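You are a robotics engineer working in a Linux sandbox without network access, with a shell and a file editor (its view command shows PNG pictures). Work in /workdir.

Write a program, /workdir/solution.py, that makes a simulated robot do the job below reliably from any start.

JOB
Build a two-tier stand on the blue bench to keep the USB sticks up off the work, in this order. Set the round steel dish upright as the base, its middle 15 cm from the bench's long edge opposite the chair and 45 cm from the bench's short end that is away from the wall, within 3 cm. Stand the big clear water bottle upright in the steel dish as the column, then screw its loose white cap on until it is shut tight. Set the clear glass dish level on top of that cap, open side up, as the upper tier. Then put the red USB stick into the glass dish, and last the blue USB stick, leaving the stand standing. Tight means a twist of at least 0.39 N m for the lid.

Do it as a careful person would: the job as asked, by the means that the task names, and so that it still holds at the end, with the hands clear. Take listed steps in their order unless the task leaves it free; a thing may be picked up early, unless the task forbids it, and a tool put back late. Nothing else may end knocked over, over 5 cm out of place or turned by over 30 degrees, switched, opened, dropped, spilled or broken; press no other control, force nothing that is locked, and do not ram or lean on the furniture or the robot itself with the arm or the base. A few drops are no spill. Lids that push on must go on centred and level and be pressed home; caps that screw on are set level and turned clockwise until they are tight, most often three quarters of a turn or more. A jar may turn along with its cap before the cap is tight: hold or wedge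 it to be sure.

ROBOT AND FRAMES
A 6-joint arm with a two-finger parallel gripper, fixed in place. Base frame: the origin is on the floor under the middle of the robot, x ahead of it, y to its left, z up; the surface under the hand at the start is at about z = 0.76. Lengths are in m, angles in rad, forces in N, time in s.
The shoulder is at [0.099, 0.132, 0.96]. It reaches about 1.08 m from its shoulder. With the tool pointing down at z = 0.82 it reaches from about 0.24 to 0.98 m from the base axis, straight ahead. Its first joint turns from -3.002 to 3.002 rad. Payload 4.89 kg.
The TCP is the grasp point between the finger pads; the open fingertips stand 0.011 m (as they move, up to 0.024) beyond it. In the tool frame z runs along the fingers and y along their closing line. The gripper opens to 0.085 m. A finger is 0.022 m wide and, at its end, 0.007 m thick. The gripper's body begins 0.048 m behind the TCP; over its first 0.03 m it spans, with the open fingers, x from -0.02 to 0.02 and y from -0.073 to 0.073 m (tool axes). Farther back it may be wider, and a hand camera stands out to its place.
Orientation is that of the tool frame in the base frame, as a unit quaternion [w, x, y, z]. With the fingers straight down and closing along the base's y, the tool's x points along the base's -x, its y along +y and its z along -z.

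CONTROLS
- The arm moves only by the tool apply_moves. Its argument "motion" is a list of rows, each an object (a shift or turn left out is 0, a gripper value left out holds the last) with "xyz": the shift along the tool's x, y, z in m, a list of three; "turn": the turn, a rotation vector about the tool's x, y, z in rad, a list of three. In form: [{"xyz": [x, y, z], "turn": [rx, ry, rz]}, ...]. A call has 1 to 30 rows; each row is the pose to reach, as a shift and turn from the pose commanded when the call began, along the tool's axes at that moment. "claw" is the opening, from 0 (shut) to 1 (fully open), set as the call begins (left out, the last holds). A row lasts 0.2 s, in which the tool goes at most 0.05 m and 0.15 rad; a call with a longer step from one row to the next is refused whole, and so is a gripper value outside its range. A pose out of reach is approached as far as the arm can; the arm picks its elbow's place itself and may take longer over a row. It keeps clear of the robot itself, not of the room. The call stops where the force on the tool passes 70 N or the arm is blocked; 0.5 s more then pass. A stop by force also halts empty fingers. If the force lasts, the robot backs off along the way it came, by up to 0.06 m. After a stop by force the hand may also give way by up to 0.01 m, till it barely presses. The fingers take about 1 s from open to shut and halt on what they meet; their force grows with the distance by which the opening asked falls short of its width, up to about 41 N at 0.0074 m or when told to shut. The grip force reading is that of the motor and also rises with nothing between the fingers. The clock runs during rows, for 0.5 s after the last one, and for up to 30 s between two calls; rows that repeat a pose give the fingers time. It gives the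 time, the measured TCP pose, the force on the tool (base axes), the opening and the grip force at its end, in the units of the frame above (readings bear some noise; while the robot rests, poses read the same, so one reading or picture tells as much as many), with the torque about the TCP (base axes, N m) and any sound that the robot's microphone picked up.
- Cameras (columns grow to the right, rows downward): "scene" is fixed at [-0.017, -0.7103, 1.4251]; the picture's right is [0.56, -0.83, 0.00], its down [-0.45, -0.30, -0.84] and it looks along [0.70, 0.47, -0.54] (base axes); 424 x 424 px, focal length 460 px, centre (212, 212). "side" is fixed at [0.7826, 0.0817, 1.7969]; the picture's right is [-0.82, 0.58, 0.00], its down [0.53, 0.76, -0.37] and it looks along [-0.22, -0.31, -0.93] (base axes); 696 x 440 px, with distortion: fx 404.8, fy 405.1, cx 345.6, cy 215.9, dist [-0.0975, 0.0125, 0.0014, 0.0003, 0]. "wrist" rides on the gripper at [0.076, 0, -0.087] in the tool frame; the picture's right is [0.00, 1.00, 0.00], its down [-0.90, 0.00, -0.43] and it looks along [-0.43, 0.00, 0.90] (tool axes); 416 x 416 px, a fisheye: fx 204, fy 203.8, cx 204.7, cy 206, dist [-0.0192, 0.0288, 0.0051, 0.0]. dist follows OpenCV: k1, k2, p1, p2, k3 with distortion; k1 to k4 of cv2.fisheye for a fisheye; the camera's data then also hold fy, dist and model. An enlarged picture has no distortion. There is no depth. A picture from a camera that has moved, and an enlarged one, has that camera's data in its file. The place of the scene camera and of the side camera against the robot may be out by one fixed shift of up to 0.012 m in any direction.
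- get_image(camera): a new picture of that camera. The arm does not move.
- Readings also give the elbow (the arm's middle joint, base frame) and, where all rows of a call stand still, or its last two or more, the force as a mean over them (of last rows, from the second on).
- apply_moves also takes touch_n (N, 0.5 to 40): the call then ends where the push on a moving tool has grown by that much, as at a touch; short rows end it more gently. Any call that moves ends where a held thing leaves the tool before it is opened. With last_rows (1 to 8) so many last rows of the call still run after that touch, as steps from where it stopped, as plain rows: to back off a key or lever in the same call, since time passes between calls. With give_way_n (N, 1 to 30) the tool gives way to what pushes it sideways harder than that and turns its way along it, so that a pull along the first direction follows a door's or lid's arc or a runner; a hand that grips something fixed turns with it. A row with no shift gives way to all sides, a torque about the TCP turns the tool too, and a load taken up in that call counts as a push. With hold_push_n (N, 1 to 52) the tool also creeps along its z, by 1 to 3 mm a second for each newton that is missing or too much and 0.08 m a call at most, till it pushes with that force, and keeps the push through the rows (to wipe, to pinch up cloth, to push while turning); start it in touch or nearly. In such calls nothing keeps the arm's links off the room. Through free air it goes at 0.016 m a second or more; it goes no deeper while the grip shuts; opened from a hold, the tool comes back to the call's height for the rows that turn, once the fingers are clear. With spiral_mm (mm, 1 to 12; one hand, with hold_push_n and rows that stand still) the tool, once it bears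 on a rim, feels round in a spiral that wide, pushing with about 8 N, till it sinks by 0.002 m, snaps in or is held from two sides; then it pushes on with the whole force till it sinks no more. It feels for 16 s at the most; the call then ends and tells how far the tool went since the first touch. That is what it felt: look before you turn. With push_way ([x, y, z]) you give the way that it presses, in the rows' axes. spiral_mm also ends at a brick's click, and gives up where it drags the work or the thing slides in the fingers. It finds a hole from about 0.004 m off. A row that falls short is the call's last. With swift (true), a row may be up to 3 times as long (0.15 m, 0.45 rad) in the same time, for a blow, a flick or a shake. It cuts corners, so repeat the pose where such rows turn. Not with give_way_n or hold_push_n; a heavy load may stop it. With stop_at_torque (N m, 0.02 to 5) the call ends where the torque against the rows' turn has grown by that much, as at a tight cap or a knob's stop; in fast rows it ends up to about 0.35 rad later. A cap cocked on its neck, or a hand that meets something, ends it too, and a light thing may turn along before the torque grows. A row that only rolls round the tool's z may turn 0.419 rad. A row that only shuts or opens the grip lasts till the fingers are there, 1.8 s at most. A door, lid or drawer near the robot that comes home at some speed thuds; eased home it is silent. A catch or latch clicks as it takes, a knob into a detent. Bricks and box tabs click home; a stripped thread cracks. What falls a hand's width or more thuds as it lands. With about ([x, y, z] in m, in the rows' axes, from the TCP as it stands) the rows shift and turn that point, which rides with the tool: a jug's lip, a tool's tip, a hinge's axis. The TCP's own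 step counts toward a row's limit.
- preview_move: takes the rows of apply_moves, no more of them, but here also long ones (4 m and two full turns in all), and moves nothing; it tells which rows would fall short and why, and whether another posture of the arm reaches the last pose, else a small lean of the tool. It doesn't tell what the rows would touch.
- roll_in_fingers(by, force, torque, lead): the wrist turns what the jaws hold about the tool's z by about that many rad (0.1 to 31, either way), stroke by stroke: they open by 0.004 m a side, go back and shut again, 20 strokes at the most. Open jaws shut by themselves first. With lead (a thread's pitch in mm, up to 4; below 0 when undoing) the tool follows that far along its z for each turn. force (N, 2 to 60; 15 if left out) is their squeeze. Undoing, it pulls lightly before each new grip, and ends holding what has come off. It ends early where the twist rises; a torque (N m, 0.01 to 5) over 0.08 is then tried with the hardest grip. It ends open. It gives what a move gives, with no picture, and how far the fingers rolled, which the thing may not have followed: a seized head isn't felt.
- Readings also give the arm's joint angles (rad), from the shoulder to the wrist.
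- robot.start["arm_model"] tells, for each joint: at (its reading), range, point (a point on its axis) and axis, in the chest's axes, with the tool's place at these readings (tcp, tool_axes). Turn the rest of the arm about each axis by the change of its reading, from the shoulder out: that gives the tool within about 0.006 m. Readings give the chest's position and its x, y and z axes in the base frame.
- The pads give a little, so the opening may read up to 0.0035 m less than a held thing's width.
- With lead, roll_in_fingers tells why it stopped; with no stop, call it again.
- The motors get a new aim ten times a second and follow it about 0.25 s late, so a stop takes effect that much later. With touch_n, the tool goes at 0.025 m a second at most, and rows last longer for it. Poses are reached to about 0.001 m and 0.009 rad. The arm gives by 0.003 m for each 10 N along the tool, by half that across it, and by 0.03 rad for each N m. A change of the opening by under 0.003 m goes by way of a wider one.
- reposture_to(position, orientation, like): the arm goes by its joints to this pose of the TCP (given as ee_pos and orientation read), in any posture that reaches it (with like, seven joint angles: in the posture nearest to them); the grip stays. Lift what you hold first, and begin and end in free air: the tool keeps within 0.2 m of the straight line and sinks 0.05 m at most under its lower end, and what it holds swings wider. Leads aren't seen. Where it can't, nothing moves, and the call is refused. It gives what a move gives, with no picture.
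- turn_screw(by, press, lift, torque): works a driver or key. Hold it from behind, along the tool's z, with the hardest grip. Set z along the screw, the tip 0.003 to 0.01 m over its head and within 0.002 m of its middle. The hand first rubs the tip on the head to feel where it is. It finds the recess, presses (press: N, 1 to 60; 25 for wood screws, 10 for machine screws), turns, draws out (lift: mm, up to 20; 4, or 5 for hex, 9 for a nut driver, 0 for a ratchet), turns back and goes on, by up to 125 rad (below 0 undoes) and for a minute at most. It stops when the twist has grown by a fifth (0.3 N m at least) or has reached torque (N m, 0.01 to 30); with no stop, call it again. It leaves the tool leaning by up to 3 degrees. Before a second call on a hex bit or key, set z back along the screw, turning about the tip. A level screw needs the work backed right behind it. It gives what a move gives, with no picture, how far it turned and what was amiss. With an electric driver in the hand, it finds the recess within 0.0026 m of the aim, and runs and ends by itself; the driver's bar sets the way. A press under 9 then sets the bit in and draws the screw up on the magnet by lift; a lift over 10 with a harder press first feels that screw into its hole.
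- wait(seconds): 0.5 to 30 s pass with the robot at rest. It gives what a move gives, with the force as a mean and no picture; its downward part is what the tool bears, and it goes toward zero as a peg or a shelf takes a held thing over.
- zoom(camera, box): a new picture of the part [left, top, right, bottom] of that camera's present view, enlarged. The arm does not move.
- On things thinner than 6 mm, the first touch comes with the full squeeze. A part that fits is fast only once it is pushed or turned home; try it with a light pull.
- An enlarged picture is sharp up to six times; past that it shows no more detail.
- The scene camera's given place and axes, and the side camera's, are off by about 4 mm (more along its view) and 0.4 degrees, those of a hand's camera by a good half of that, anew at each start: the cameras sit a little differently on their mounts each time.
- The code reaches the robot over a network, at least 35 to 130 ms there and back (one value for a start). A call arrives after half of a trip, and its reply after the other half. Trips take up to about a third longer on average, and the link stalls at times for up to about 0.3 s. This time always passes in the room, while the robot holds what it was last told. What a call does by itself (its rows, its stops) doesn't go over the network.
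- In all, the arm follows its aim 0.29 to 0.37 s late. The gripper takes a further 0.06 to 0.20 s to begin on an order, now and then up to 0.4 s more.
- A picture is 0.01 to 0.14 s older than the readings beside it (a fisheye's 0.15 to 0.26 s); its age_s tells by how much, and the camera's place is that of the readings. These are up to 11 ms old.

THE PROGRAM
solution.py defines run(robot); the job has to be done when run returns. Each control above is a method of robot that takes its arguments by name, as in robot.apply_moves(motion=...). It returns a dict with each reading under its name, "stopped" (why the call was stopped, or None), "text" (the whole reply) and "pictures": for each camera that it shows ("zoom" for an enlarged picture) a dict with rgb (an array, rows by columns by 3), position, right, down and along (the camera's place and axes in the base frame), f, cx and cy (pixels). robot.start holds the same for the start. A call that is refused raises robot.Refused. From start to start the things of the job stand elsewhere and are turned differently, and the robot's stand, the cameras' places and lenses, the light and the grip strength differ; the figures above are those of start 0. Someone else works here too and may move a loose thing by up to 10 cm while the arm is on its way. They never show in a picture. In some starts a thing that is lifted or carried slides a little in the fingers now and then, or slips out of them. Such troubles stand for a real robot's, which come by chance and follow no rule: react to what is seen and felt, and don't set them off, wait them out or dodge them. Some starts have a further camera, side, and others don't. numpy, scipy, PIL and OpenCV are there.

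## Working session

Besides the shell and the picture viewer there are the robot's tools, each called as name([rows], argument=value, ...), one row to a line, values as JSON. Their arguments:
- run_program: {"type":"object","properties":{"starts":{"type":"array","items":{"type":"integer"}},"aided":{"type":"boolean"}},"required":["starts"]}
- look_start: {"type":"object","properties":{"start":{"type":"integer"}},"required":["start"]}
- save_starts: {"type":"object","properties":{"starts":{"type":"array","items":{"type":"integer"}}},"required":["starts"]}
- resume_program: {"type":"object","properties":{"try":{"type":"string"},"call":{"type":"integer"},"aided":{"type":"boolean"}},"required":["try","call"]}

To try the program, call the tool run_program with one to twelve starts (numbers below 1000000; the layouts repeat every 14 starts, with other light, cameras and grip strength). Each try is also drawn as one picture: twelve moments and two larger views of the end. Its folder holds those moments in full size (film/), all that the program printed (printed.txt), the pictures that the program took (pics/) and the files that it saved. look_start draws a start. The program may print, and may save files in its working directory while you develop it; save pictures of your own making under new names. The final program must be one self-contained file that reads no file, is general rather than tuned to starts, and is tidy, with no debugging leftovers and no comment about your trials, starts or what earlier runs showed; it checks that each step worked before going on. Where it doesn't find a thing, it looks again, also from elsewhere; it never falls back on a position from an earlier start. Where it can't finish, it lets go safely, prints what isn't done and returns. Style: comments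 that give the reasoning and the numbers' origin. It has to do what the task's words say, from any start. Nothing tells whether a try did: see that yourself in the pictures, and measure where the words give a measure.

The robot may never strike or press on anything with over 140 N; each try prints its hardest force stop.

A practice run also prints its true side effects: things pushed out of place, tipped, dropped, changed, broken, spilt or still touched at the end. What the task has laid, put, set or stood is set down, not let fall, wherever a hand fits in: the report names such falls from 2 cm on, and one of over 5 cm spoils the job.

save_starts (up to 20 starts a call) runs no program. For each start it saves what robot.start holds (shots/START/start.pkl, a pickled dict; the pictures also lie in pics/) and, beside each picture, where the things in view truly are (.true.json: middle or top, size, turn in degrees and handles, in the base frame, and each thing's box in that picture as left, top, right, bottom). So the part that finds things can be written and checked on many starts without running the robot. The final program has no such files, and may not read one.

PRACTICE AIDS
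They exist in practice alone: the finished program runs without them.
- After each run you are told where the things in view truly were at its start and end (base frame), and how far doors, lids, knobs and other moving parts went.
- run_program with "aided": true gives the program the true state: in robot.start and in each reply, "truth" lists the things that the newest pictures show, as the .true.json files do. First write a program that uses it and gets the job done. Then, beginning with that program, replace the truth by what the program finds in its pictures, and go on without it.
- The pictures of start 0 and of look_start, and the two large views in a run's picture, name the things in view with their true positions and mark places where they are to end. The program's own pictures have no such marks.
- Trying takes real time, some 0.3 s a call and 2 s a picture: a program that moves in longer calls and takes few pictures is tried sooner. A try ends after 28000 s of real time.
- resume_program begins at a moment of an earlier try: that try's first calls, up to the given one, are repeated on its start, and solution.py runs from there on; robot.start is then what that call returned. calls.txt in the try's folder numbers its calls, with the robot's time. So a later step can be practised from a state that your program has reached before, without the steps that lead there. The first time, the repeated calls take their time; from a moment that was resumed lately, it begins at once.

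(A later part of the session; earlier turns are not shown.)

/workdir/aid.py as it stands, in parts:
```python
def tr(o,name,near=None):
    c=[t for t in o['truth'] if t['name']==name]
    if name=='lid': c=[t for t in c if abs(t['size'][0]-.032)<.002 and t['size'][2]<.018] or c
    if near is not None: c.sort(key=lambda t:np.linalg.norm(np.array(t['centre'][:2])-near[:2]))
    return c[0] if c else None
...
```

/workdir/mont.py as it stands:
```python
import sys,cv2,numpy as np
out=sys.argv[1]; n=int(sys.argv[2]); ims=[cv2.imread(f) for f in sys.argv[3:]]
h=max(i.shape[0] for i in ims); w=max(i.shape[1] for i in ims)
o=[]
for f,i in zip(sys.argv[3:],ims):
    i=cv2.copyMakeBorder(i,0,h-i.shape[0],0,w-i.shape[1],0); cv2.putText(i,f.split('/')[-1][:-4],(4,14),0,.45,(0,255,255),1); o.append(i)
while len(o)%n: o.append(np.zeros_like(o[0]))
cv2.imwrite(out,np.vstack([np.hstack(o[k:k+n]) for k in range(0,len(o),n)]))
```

resume_program(try="runs/005_start0", call=45, aided=true)

```text
start 0: the program ran to its end; ended at 156 s after 58 calls; force stops 0; side effects: water bottle/cap is still touched; picture: runs/008_start0/film.png
truly, at the start (base frame, m): steel parts dish middle [0.713, -0.139, 0.768], turned -83.0 degrees; bare bench strip top [0.69, -0.6, 0.76], turned 90.0 degrees; distilled water bottle middle [0.764, 0.024, 0.854], turned -66.0 degrees; glass dish middle [0.616, -0.594, 0.775], turned -82.0 degrees; lid middle [0.67, 0.17, 0.768], turned 90.0 degrees; usb stick middle [0.682, 0.089, 0.764], turned -91.0 degrees; usb stick middle [0.79, -0.262, 0.764], turned 78.0 degrees
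truly, at the end (base frame, m): steel parts dish middle [0.722, -0.107, 0.768], turned -119.0 degrees; bare bench strip top [0.69, -0.6, 0.76], turned 90.0 degrees; distilled water bottle middle [0.721, -0.109, 0.858], turned 128.0 degrees; glass dish middle [0.616, -0.594, 0.775], turned -82.0 degrees; lid middle [0.72, -0.108, 0.948], turned 167.0 degrees; usb stick middle [0.682, 0.089, 0.764], turned -91.0 degrees; usb stick middle [0.79, -0.262, 0.764], turned 78.0 degrees; solder reel middle [0.88, -0.02, 0.772], turned 90.0 degrees; lid middle [0.87, -0.335, 0.878], turned 100.0 degrees; battery tester middle [0.925, -0.15, 0.767], turned 90.0 degrees; battery test button middle [0.959, -0.119, 0.775], slid to -0.0 (shut 0.0, open 0.002); alcohol bottle middle [0.87, -0.335, 0.821], turned 100.0 degrees; soldering station plug middle [0.875, 0.11, 0.794], turned 90.0 degrees; soldering station cord middle [0.958, 0.109, 0.781]; soldering iron rest middle [1.055, -0.035, 0.784], turned 90.0 degrees; soldering iron middle [1.055, -0.035, 0.796], turned 90.0 degrees
truly, parts that move: battery test button slides from 0 (shut) to 2 (open) mm: -0 at the start, -0 to -0 on the way, -0 at the end
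 -123.0, 0) B ([0.722, -0.109, 0.858], -162.0, 0) S -110.0  []
turn 125.0 [0.7203, -0.1078, 0.9782] F [0.5, 2.1, 58.8] M [-0.17, 0.18, 0.5] w 0.0245 j6 -0.382 L ([0.721, -0.109, 0.947], -134.0, 0) B ([0.722, -0.109, 0.858], -174.0, 0) S -111.0  []
turn 126.6 [0.7204, -0.1077, 0.9783] F [0.9, 0.2, 59.5] M [-0.12, 0.2, 0.52] w 0.0238 j6 -0.182 L ([0.721, -0.109, 0.947], -145.0, 0) B ([0.721, -0.109, 0.858], 176.0, 0) S -111.0  []
up 129.3 [0.7186, -0.107, 0.9794] F [0.2, 0.4, 3.1] M [-0.02, -0.04, 0.0] w 0.0218 j6 -0.162 L ([0.719, -0.108, 0.948], -146.0, 1) B ([0.72, -0.108, 0.858], 174.0, 1) S -112.0  []
touch 138.0 [0.7193, -0.1082, 0.9797] F [-0.5, -0.2, 0.9] M [-0.02, 0.0, 0.0] w 0.0078 j6 -1.566 L ([0.721, -0.109, 0.947], -146.0, 0) B ([0.721, -0.109, 0.858], 174.0, 0) S -112.0 stopped in row 8: the force on the tool changed by as much a []
push 140.4 [0.7195, -0.1085, 0.9787] F [-3.7, 2.2, 52.3] M [0.14, 0.16, -0.03] w 0.0082 j6 -1.566 L ([0.722, -0.109, 0.947], -146.0, 0) B ([0.722, -0.109, 0.858], 174.0, 0) S -112.0  []
turn 142.1 [0.7209, -0.1077, 0.9785] F [-2.6, 4.1, 52.0] M [0.07, 0.1, 0.36] w 0.0082 j6 -1.384 L ([0.723, -0.109, 0.947], -156.0, 0) B ([0.723, -0.108, 0.858], 165.0, 0) S -112.0  []
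turn 143.6 [0.7214, -0.1084, 0.9788] F [0.6, 3.2, 51.0] M [0.01, -0.02, 0.38] w 0.0084 j6 -1.182 L ([0.724, -0.11, 0.947], -163.0, 0) B ([0.724, -0.109, 0.858], 158.0, 0) S -116.0  []
turn 145.2 [0.7213, -0.108, 0.9787] F [0.2, 3.1, 51.2] M [-0.03, 0.03, 0.4] w 0.0084 j6 -0.976 L ([0.724, -0.11, 0.947], -174.0, 0) B ([0.724, -0.109, 0.858], 147.0, 0) S -117.0  []
turn 147.8 [0.7216, -0.1088, 0.9787] F [1.5, 2.4, 56.5] M [-0.07, 0.11, 0.42] w 0.0085 j6 -0.784 L ([0.724, -0.11, 0.947], 177.0, 1) B ([0.724, -0.11, 0.858], 138.0, 0) S -117.0  []
turn 149.3 [0.7218, -0.109, 0.9784] F [2.5, 0.5, 54.8] M [-0.14, 0.07, 0.41] w 0.0085 j6 -0.579 L ([0.724, -0.11, 0.947], 176.0, 0) B ([0.724, -0.11, 0.858], 136.0, 0) S -118.0  []
turn 151.9 [0.7222, -0.1097, 0.9785] F [2.6, -1.5, 57.3] M [-0.22, 0.17, 0.4] w 0.0087 j6 -0.377 L ([0.723, -0.11, 0.947], 174.0, 1) B ([0.724, -0.11, 0.858], 135.0, 0) S -118.0  []
turn 153.5 [0.7216, -0.1105, 0.9785] F [0.1, -2.2, 58.8] M [-0.25, 0.23, 0.38] w 0.0087 j6 -0.18 L ([0.722, -0.11, 0.947], 168.0, 0) B ([0.723, -0.11, 0.858], 129.0, 0) S -119.0  []
up 156.2 [0.719, -0.109, 0.9801] F [0.2, -1.1, 4.1] M [-0.03, -0.06, 0.01] w 0.0069 j6 -0.169 L ([0.72, -0.108, 0.948], 167.0, 1) B ([0.721, -0.109, 0.858], 128.0, 1) S -119.0  []
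```

```bash
cd /workdir; cat runs/008_start0/printed.txt | cut -c1-200 | head -22; python3 mont.py v/a.png 3 runs/008_start0/pics/*zoom*.png
```

```text
start 68.3 [0.7137, -0.1042, 0.9671] F [0.7, 0.4, 29.2] M [-0.07, 0.32, 0.26] w 0.0314 j6 1.627 L ([0.713, -0.105, 0.947], -24.0, 0) B ([0.714, -0.105, 0.858], -76.0, 0) S -84.0  []
open 71.8 [0.7137, -0.1043, 0.9672] F [0.2, -0.8, -0.6] M [-0.01, 0.02, 0.0] w 0.0504 j6 1.63 L ([0.714, -0.105, 0.948], -25.0, 0) B ([0.714, -0.105, 0.858], -76.0, 0) S -84.0  []
touch 82.5 [0.7126, -0.1037, 0.9796] F [-0.8, -0.2, 1.1] M [-0.01, -0.03, -0.01] w 0.0163 j6 -1.553 L ([0.714, -0.105, 0.948], -25.0, 0) B ([0.714, -0.105, 0.858], -76.0, 0) S -84.0 stopped in row 3: 
push 85.4 [0.7129, -0.1039, 0.9783] F [-6.0, 2.3, 50.6] M [0.06, 0.27, 0.01] w 0.0172 j6 -1.555 L ([0.716, -0.106, 0.947], -25.0, 0) B ([0.715, -0.105, 0.858], -76.0, 1) S -84.0  []
turn 87.2 [0.7137, -0.1028, 0.9782] F [-3.6, 3.5, 50.4] M [0.11, 0.26, 0.27] w 0.0172 j6 -1.363 L ([0.716, -0.105, 0.947], -35.0, 0) B ([0.716, -0.105, 0.858], -81.0, 0) S -85.0  []
turn 88.8 [0.7151, -0.1029, 0.9781] F [-1.3, 3.8, 52.1] M [0.04, 0.06, 0.46] w 0.0172 j6 -1.164 L ([0.718, -0.106, 0.947], -45.0, 0) B ([0.718, -0.105, 0.858], -88.0, 0) S -90.0  []
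turn 90.4 [0.7153, -0.1033, 0.978] F [-1.5, 3.8, 51.5] M [-0.02, 0.14, 0.36] w 0.0176 j6 -0.97 L ([0.718, -0.106, 0.947], -52.0, 0) B ([0.718, -0.106, 0.858], -94.0, 0) S -91.0  []
turn 92.9 [0.7158, -0.1037, 0.978] F [0.6, 2.5, 54.9] M [0.03, 0.1, 0.39] w 0.0181 j6 -0.764 L ([0.718, -0.107, 0.947], -62.0, 0) B ([0.718, -0.106, 0.858], -104.0, 0) S -91.0  []
turn 94.7 [0.7158, -0.1042, 0.9774] F [0.2, 2.1, 56.1] M [0.05, 0.18, 0.38] w 0.0184 j6 -0.569 L ([0.718, -0.106, 0.947], -65.0, 0) B ([0.718, -0.106, 0.858], -106.0, 0) S -92.0  []
turn 97.2 [0.7154, -0.1045, 0.977] F [-0.7, 0.8, 56.8] M [-0.03, 0.22, 0.41] w 0.0192 j6 -0.365 L ([0.718, -0.106, 0.947], -66.0, 0) B ([0.718, -0.106, 0.858], -107.0, 0) S -92.0  []
turn 98.8 [0.7154, -0.105, 0.9768] F [-0.4, -1.8, 56.8] M [-0.03, 0.21, 0.36] w 0.02 j6 -0.166 L ([0.718, -0.106, 0.947], -67.0, 0) B ([0.718, -0.106, 0.858], -108.0, 0) S -92.0  []
up 102.3 [0.713, -0.1043, 0.9795] F [0.3, -0.1, 0.7] M [-0.03, -0.01, 0.0] w 0.0159 j6 -0.154 L ([0.717, -0.106, 0.947], -68.0, 0) B ([0.718, -0.106, 0.858], -109.0, 0) S -93.0 stopped in row 1: the h
touch 110.8 [0.7173, -0.1062, 0.9794] F [-0.1, 0.1, 1.4] M [0.01, -0.01, 0.02] w 0.0221 j6 -1.56 L ([0.718, -0.106, 0.947], -68.0, 0) B ([0.718, -0.106, 0.858], -109.0, 0) S -93.0 stopped in row 8: th
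push 113.2 [0.718, -0.1067, 0.9781] F [-5.8, 2.9, 52.0] M [0.15, 0.24, 0.01] w 0.0239 j6 -1.559 L ([0.72, -0.107, 0.947], -68.0, 0) B ([0.719, -0.107, 0.858], -109.0, 1) S -93.0  []
turn 115.0 [0.7192, -0.1057, 0.9782] F [-0.3, 4.3, 50.3] M [0.09, 0.09, 0.38] w 0.0243 j6 -1.377 L ([0.721, -0.106, 0.947], -78.0, 0) B ([0.721, -0.106, 0.858], -119.0, 0) S -100.0  []
turn 116.5 [0.7204, -0.1065, 0.9781] F [-0.2, 2.5, 53.2] M [0.03, 0.0, 0.43] w 0.0246 j6 -1.18 L ([0.722, -0.108, 0.947], -89.0, 0) B ([0.722, -0.107, 0.858], -130.0, 0) S -107.0  []
turn 118.1 [0.7202, -0.1066, 0.9782] F [2.2, 3.9, 51.8] M [0.0, 0.08, 0.42] w 0.0244 j6 -0.979 L ([0.722, -0.108, 0.947], -100.0, 0) B ([0.722, -0.108, 0.858], -141.0, 0) S -108.0  []
turn 120.9 [0.7204, -0.107, 0.9781] F [0.8, -0.1, 55.3] M [-0.12, 0.0, 0.52] w 0.0245 j6 -0.78 L ([0.722, -0.109, 0.947], -111.0, 0) B ([0.722, -0.109, 0.858], -151.0, 0) S -109.0  []
turn 122.5 [0.7204, -0.1073, 0.9783] F [1.0, 1.3, 55.6] M [-0.1, 0.12, 0.49] w 0.0245 j6 -0.576 L ([0.722, -0.109, 0.947], -123.0, 0) B ([0.722, -0.109, 0.858], -162.0, 0) S -110.0  []
turn 125.0 [0.7203, -0.1078, 0.9782] F [0.5, 2.1, 58.8] M [-0.17, 0.18, 0.5] w 0.0245 j6 -0.382 L ([0.721, -0.109, 0.947], -134.0, 0) B ([0.722, -0.109, 0.858], -174.0, 0) S -111.0  []
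turn 126.6 [0.7204, -0.1077, 0.9783] F [0.9, 0.2, 59.5] M [-0.12, 0.2, 0.52] w 0.0238 j6 -0.182 L ([0.721, -0.109, 0.947], -145.0, 0) B ([0.721, -0.109, 0.858], 176.0, 0) S -111.0  []
up 129.3 [0.7186, -0.107, 0.9794] F [0.2, 0.4, 3.1] M [-0.02, -0.04, 0.0] w 0.0218 j6 -0.162 L ([0.719, -0.108, 0.948], -146.0, 1) B ([0.72, -0.108, 0.858], 174.0, 1) S -112.0  []
```

```bash
cd /workdir; cat > t1.py <<'E'
import pickle,numpy as np,cv2
from scipy.spatial.transform import Rotation as Rot
ims=[]
for i in range(20):
    s=pickle.load(open(f'shots/{i}/start.pkl','rb')); w=s['pictures']['wrist']
    q=s['orientation']; R=Rot.from_quat([q[1],q[2],q[3],q[0]]).as_matrix()
    t=R.T@(w['position']-np.array(s['ee_pos']))
    C=R.T@np.array([w['right'],w['down'],w['along']]).T
    a=np.radians(25.5); C0=np.array([[0,1,0],[-np.cos(a),0,-np.sin(a)],[-np.sin(a),0,np.cos(a)]]).T
    print(i,np.round(t*1000,1),np.round(np.degrees(Rot.from_matrix(C0.T@C).as_rotvec()),2),w['f'],w['cx'],w['cy'],w['dist'],s['width'])
    if i<12: ims.append(cv2.resize(w['rgb'][225:285,85:145,::-1],None,fx=4,fy=4,interpolation=cv2.INTER_CUBIC))
for im in ims:
    cv2.line(im,(0,50),(240,50),(0,0,255),1); cv2.line(im,(200,0),(200,240),(0,0,255),1)
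cv2.imwrite('v/a.png',np.vstack([np.hstack(ims[:6]),np.hstack(ims[6:])]))
E
python3 t1.py
```

```text
0 [ 74.3   0.  -87.7] [ 0.11  0.05 -0.05] 204.0 204.7 206.0 [-0.0192  0.0288  0.0051  0.    ] 0.0854
1 [ 76.8   1.1 -87.8] [ 0.01  0.02 -0.05] 204.0 204.7 206.0 [-0.0192  0.0288  0.0051  0.    ] 0.0851
2 [ 75.   -0.1 -87.4] [-0.08  0.07  0.02] 204.0 204.7 206.0 [-0.0192  0.0288  0.0051  0.    ] 0.0853
3 [ 74.3  -1.1 -87.8] [ 0.02 -0.01  0.09] 204.0 204.7 206.0 [-0.0192  0.0288  0.0051  0.    ] 0.0853
4 [ 75.5  -0.8 -87.5] [ 0.08 -0.03 -0.07] 204.0 204.7 206.0 [-0.0192  0.0288  0.0051  0.    ] 0.0853
5 [ 77.    0.7 -87.6] [-0.04  0.01  0.  ] 204.0 204.7 206.0 [-0.0192  0.0288  0.0051  0.    ] 0.0851
6 [ 76.6  -0.9 -88. ] [-0.01  0.   -0.07] 204.0 204.7 206.0 [-0.0192  0.0288  0.0051  0.    ] 0.0851
7 [ 76.5   1.2 -87.4] [ 0.1   0.03 -0.04] 204.0 204.7 206.0 [-0.0192  0.0288  0.0051  0.    ] 0.0849
8 [ 76.7   0.8 -87.9] [ 0.03 -0.11 -0.02] 204.0 204.7 206.0 [-0.0192  0.0288  0.0051  0.    ] 0.0852
9 [ 76.1  -1.1 -87.4] [ 0.02 -0.01  0.  ] 204.0 204.7 206.0 [-0.0192  0.0288  0.0051  0.    ] 0.0851
10 [ 76.4   1.5 -87.7] [ 0.05  0.07 -0.05] 204.0 204.7 206.0 [-0.0192  0.0288  0.0051  0.    ] 0.0851
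11 [ 74.5   0.5 -87.5] [ 0.09 -0.01 -0.03] 204.0 204.7 206.0 [-0.0192  0.0288  0.0051  0.    ] 0.0852
12 [ 74.5   1.  -87.8] [-0.11  0.08 -0.09] 204.0 204.7 206.0 [-0.0192  0.0288  0.0051  0.    ] 0.0853
13 [ 74.4  -0.1 -87.7] [-0.04  0.03 -0.03] 204.0 204.7 206.0 [-0.0192  0.0288  0.0051  0.    ] 0.0852
14 [ 77.1   0.3 -87.5] [ 0.08 -0.1   0.  ] 204.0 204.7 206.0 [-0.0192  0.0288  0.0051  0.    ] 0.0853
15 [ 76.6   1.  -87.6] [0.09 0.   0.01] 204.0 204.7 206.0 [-0.0192  0.0288  0.0051  0.    ] 0.0854
16 [ 77.2  -0.1 -87.9] [ 0.01  0.08 -0.01] 204.0 204.7 206.0 [-0.0192  0.0288  0.0051  0.    ] 0.0853
17 [ 74.4  -0.5 -88.1] [0.14 0.13 0.03] 204.0 204.7 206.0 [-0.0192  0.0288  0.0051  0.    ] 0.0851
18 [ 75.1   0.9 -87.6] [ 0.03 -0.01  0.02] 204.0 204.7 206.0 [-0.0192  0.0288  0.0051  0.    ] 0.0854
19 [ 74.4   1.  -87.8] [-0.03  0.17 -0.08] 204.0 204.7 206.0 [-0.0192  0.0288  0.0051  0.    ] 0.0852
```

View /workdir/v/a.png

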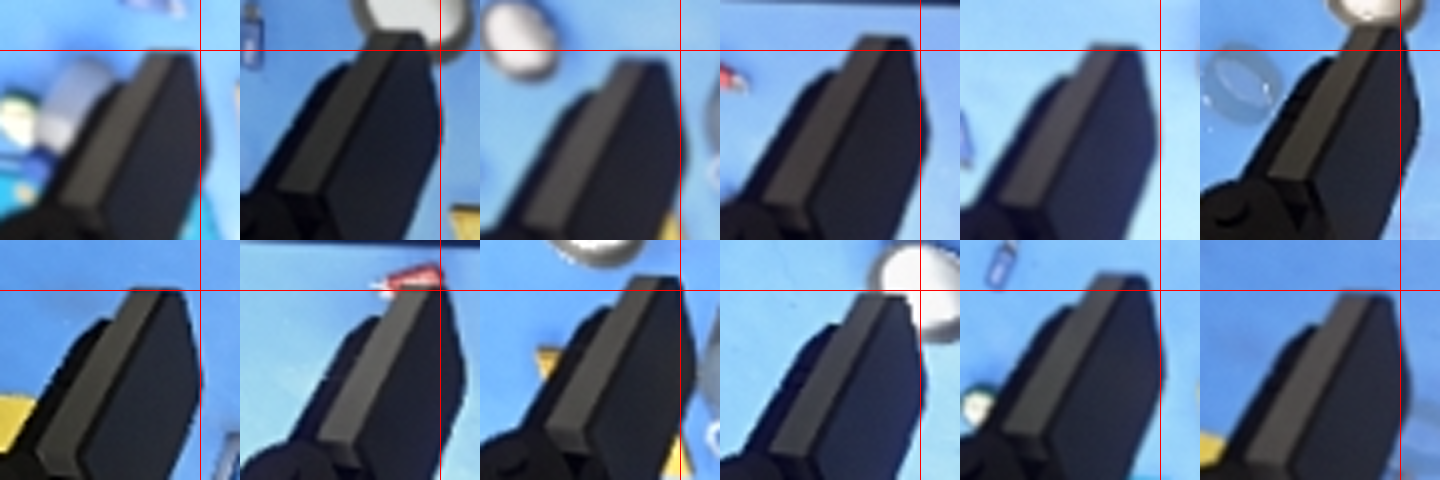

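```bash
cd /workdir; cat > base.py <<'E'
import time, pickle
import numpy as np, cv2
from scipy.spatial.transform import Rotation as Rot

DOWN = np.array([[-1.,0,0],[0,1,0],[0,0,-1]])
def rot(v): return Rot.from_rotvec(v).as_matrix()
def attitude(yaw, lean=(0,0)): return rot([lean[0],lean[1],0])@rot([0,0,yaw])@DOWN
class Arm:
    def __init__(s, robot):
        s.r=robot; s.take(robot.start)
        w=robot.start.get('pictures',{}).get('wrist') or robot.get_image(camera='wrist')['pictures']['wrist']
        s.w=w; s.cam_t=s.R.T@(w['position']-s.p); s.cam_R=s.R.T@np.array([w['right'],w['down'],w['along']]).T
    def take(s,o):
        s.o=o; s.p=np.array(o['ee_pos']); q=o['orientation']; s.R=Rot.from_quat([q[1],q[2],q[3],q[0]]).as_matrix()
        ax=np.cross([0,0,-1.],s.R[:,2]); n=np.linalg.norm(ax); s.lean=(ax*np.arcsin(n)/max(n,1e-9))[:2]
        F=rot([*s.lean,0]).T@s.R@DOWN; y=np.arctan2(F[1,0],F[0,0]); j=o['joint angles']
        s.yaw=y+2*np.pi*np.round((j[0]-j[-1]-y)/(2*np.pi))
        return o
    def go(s,p=None,yaw=None,lean=None,v=.22,tol=.004,hold=0,**kw):
        p=s.p.copy() if p is None else np.array(p,float); yaw=s.yaw if yaw is None else yaw; lean=s.lean if lean is None else np.array(lean,float)
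        for it in range(8):
            d=p-s.p; ang=abs(yaw-s.yaw)+np.linalg.norm(lean-s.lean)
            if it and np.linalg.norm(d)<tol and ang<max(4*tol,.004): break
            n=max(np.linalg.norm(d)/(v*.2),ang/.14); f=min(1,24/max(n,1e-9)); m=int(np.ceil(n*f))
            w=np.ones(max(m,1)) if (m<2 or 'touch_n' in kw) else np.r_[.3,.7,np.ones(m-1),.7,.3]
            rows=[{'xyz':(s.R.T@d*u).tolist(),'turn':Rot.from_matrix(s.R.T@attitude(s.yaw+(yaw-s.yaw)*u,s.lean+(lean-s.lean)*u)).as_rotvec().tolist()} for u in f*np.cumsum(w)/w.sum()]
            o=s.take(s.r.apply_moves(motion=rows+[rows[-1]]*hold,**kw))
            if o['stopped'] and 'left the tool' not in o['stopped']: break
        return s.o
    def grip(s,w,rows=1):
        return s.take(s.r.apply_moves(motion=[{}]*rows,claw=float(np.clip(w/0.085,0,1))))
    def cam(s):
        C=s.R@s.cam_R
        return dict(s.w,position=s.p+s.R@s.cam_t,right=C[:,0],down=C[:,1],along=C[:,2])
    def zoom(s,P,r):
        c=s.cam(); u=project(c,P)[0]; h=max(36,204*np.arctan(r/np.linalg.norm(P-c['position'])))
        u=np.clip(u,h,416-h)
        return s.r.zoom(camera='wrist',box=[int(u[0]-h),int(u[1]-h),int(u[0]-h)+int(2*h),int(u[1]-h)+int(2*h)])['pictures']['zoom']
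def project(pic,P):
    P=np.atleast_2d(P)-pic['position']
    x,y,z=P@pic['right'],P@pic['down'],P@pic['along']
    fy=pic.get('fy',pic['f'])
    if pic.get('model')=='fisheye':
        r=np.hypot(x,y)+1e-12; t=np.arctan2(r,z); k=pic['dist']
        td=t*(1+k[0]*t**2+k[1]*t**4+k[2]*t**6+k[3]*t**8); a,b=x*td/r,y*td/r
    else:
        a,b=x/z,y/z
        if 'dist' in pic:
            k1,k2,p1,p2,k3=pic['dist']; r2=a*a+b*b; g=1+k1*r2+k2*r2**2+k3*r2**3
            a,b=a*g+2*p1*a*b+p2*(r2+2*a*a), b*g+p1*(r2+2*b*b)+2*p2*a*b
    return np.stack([pic['cx']+pic['f']*a,pic['cy']+fy*b],-1)
E
cat > p4.py <<'E'
def run(robot):
    A=Arm(robot); o=robot.start; D={'start':o,'pics':[]}
    st=tr(o,'bare bench strip')['top']; ex,ey=st[0]-.13,st[1]+.95
    T={}
    def upd(o):
        for t in o.get('truth',[]):
            if 'centre' not in t: continue
            n=t['name']
            if n==U:
                if 'u0' not in T or np.linalg.norm(np.array(T['u0']['centre'])-t['centre'])<.005: T['u0']=t
                else: T['u1']=t
            elif n in (S,B,G) or (n==L and t['centre'][2]<.77 and t['size'][0]<.035): T[n]=t
    upd(o)
    def keep(tag,pic):
        D['pics'].append(dict(tag=tag,pic=pic,p=A.p.copy(),R=A.R.copy(),truth=A.o.get('truth'),width=A.o['width']))
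    for k in range(6):
        y=ey-.1-.2*k
        A.go([ex+.14+.076,y,1.10],0,(0,0),hold=1)
        keep('plain',robot.get_image(camera='wrist')['pictures']['wrist'])
        keep('survey',A.zoom(np.array([ex+.15,y,.76]),.25))
        upd(A.o)
    def view(P,off,yaw,lean,r,tag):
        R=attitude(yaw,lean); p=P-R@np.array(off)
        A.go(p,yaw,lean,hold=2); keep(tag,A.zoom(P,r))
    b=np.array(T[B]['centre']); b[2]=.93
    A.go([b[0],b[1],1.08])
    for off,yaw,lean in [([.04,0,.13],0,(0,0)),([0,0,.055],0,(0,0)),([.02,.02,.06],1.3,(.4,0)),([0,0,.055],1.3,(0,0)),([.04,0,.13],-1.8,(0,0)),([0,0,.055],-1.8,(0,0)),([.02,-.02,.06],-1.8,(-.4,0))]:
        view(b,off,yaw,lean,.04,'ring')
    A.go([b[0],b[1],1.03],0,(0,0))
    for n,r in [(S,.07),(G,.06),(L,.04),('u0',.05),('u1',.05)]:
        c=np.array(T[n]['centre']); c[2]=.77
        A.go([c[0]+.04,c[1],1.03],0,(0,0))
        view(c,[.04,0,.24],0,(0,0),r*1.5,n)
        if np.linalg.norm(c[:2]-b[:2])>.17 and c[0]<ex+.2:
            view(c,[0,0,.085],0,(0,0),r,n); A.go([c[0],c[1],1.03])
    D['T']=T
    pickle.dump(D,open('data.pkl','wb'))
E
cat base.py aid.py p4.py > solution.py
```

```text
(no output)
```

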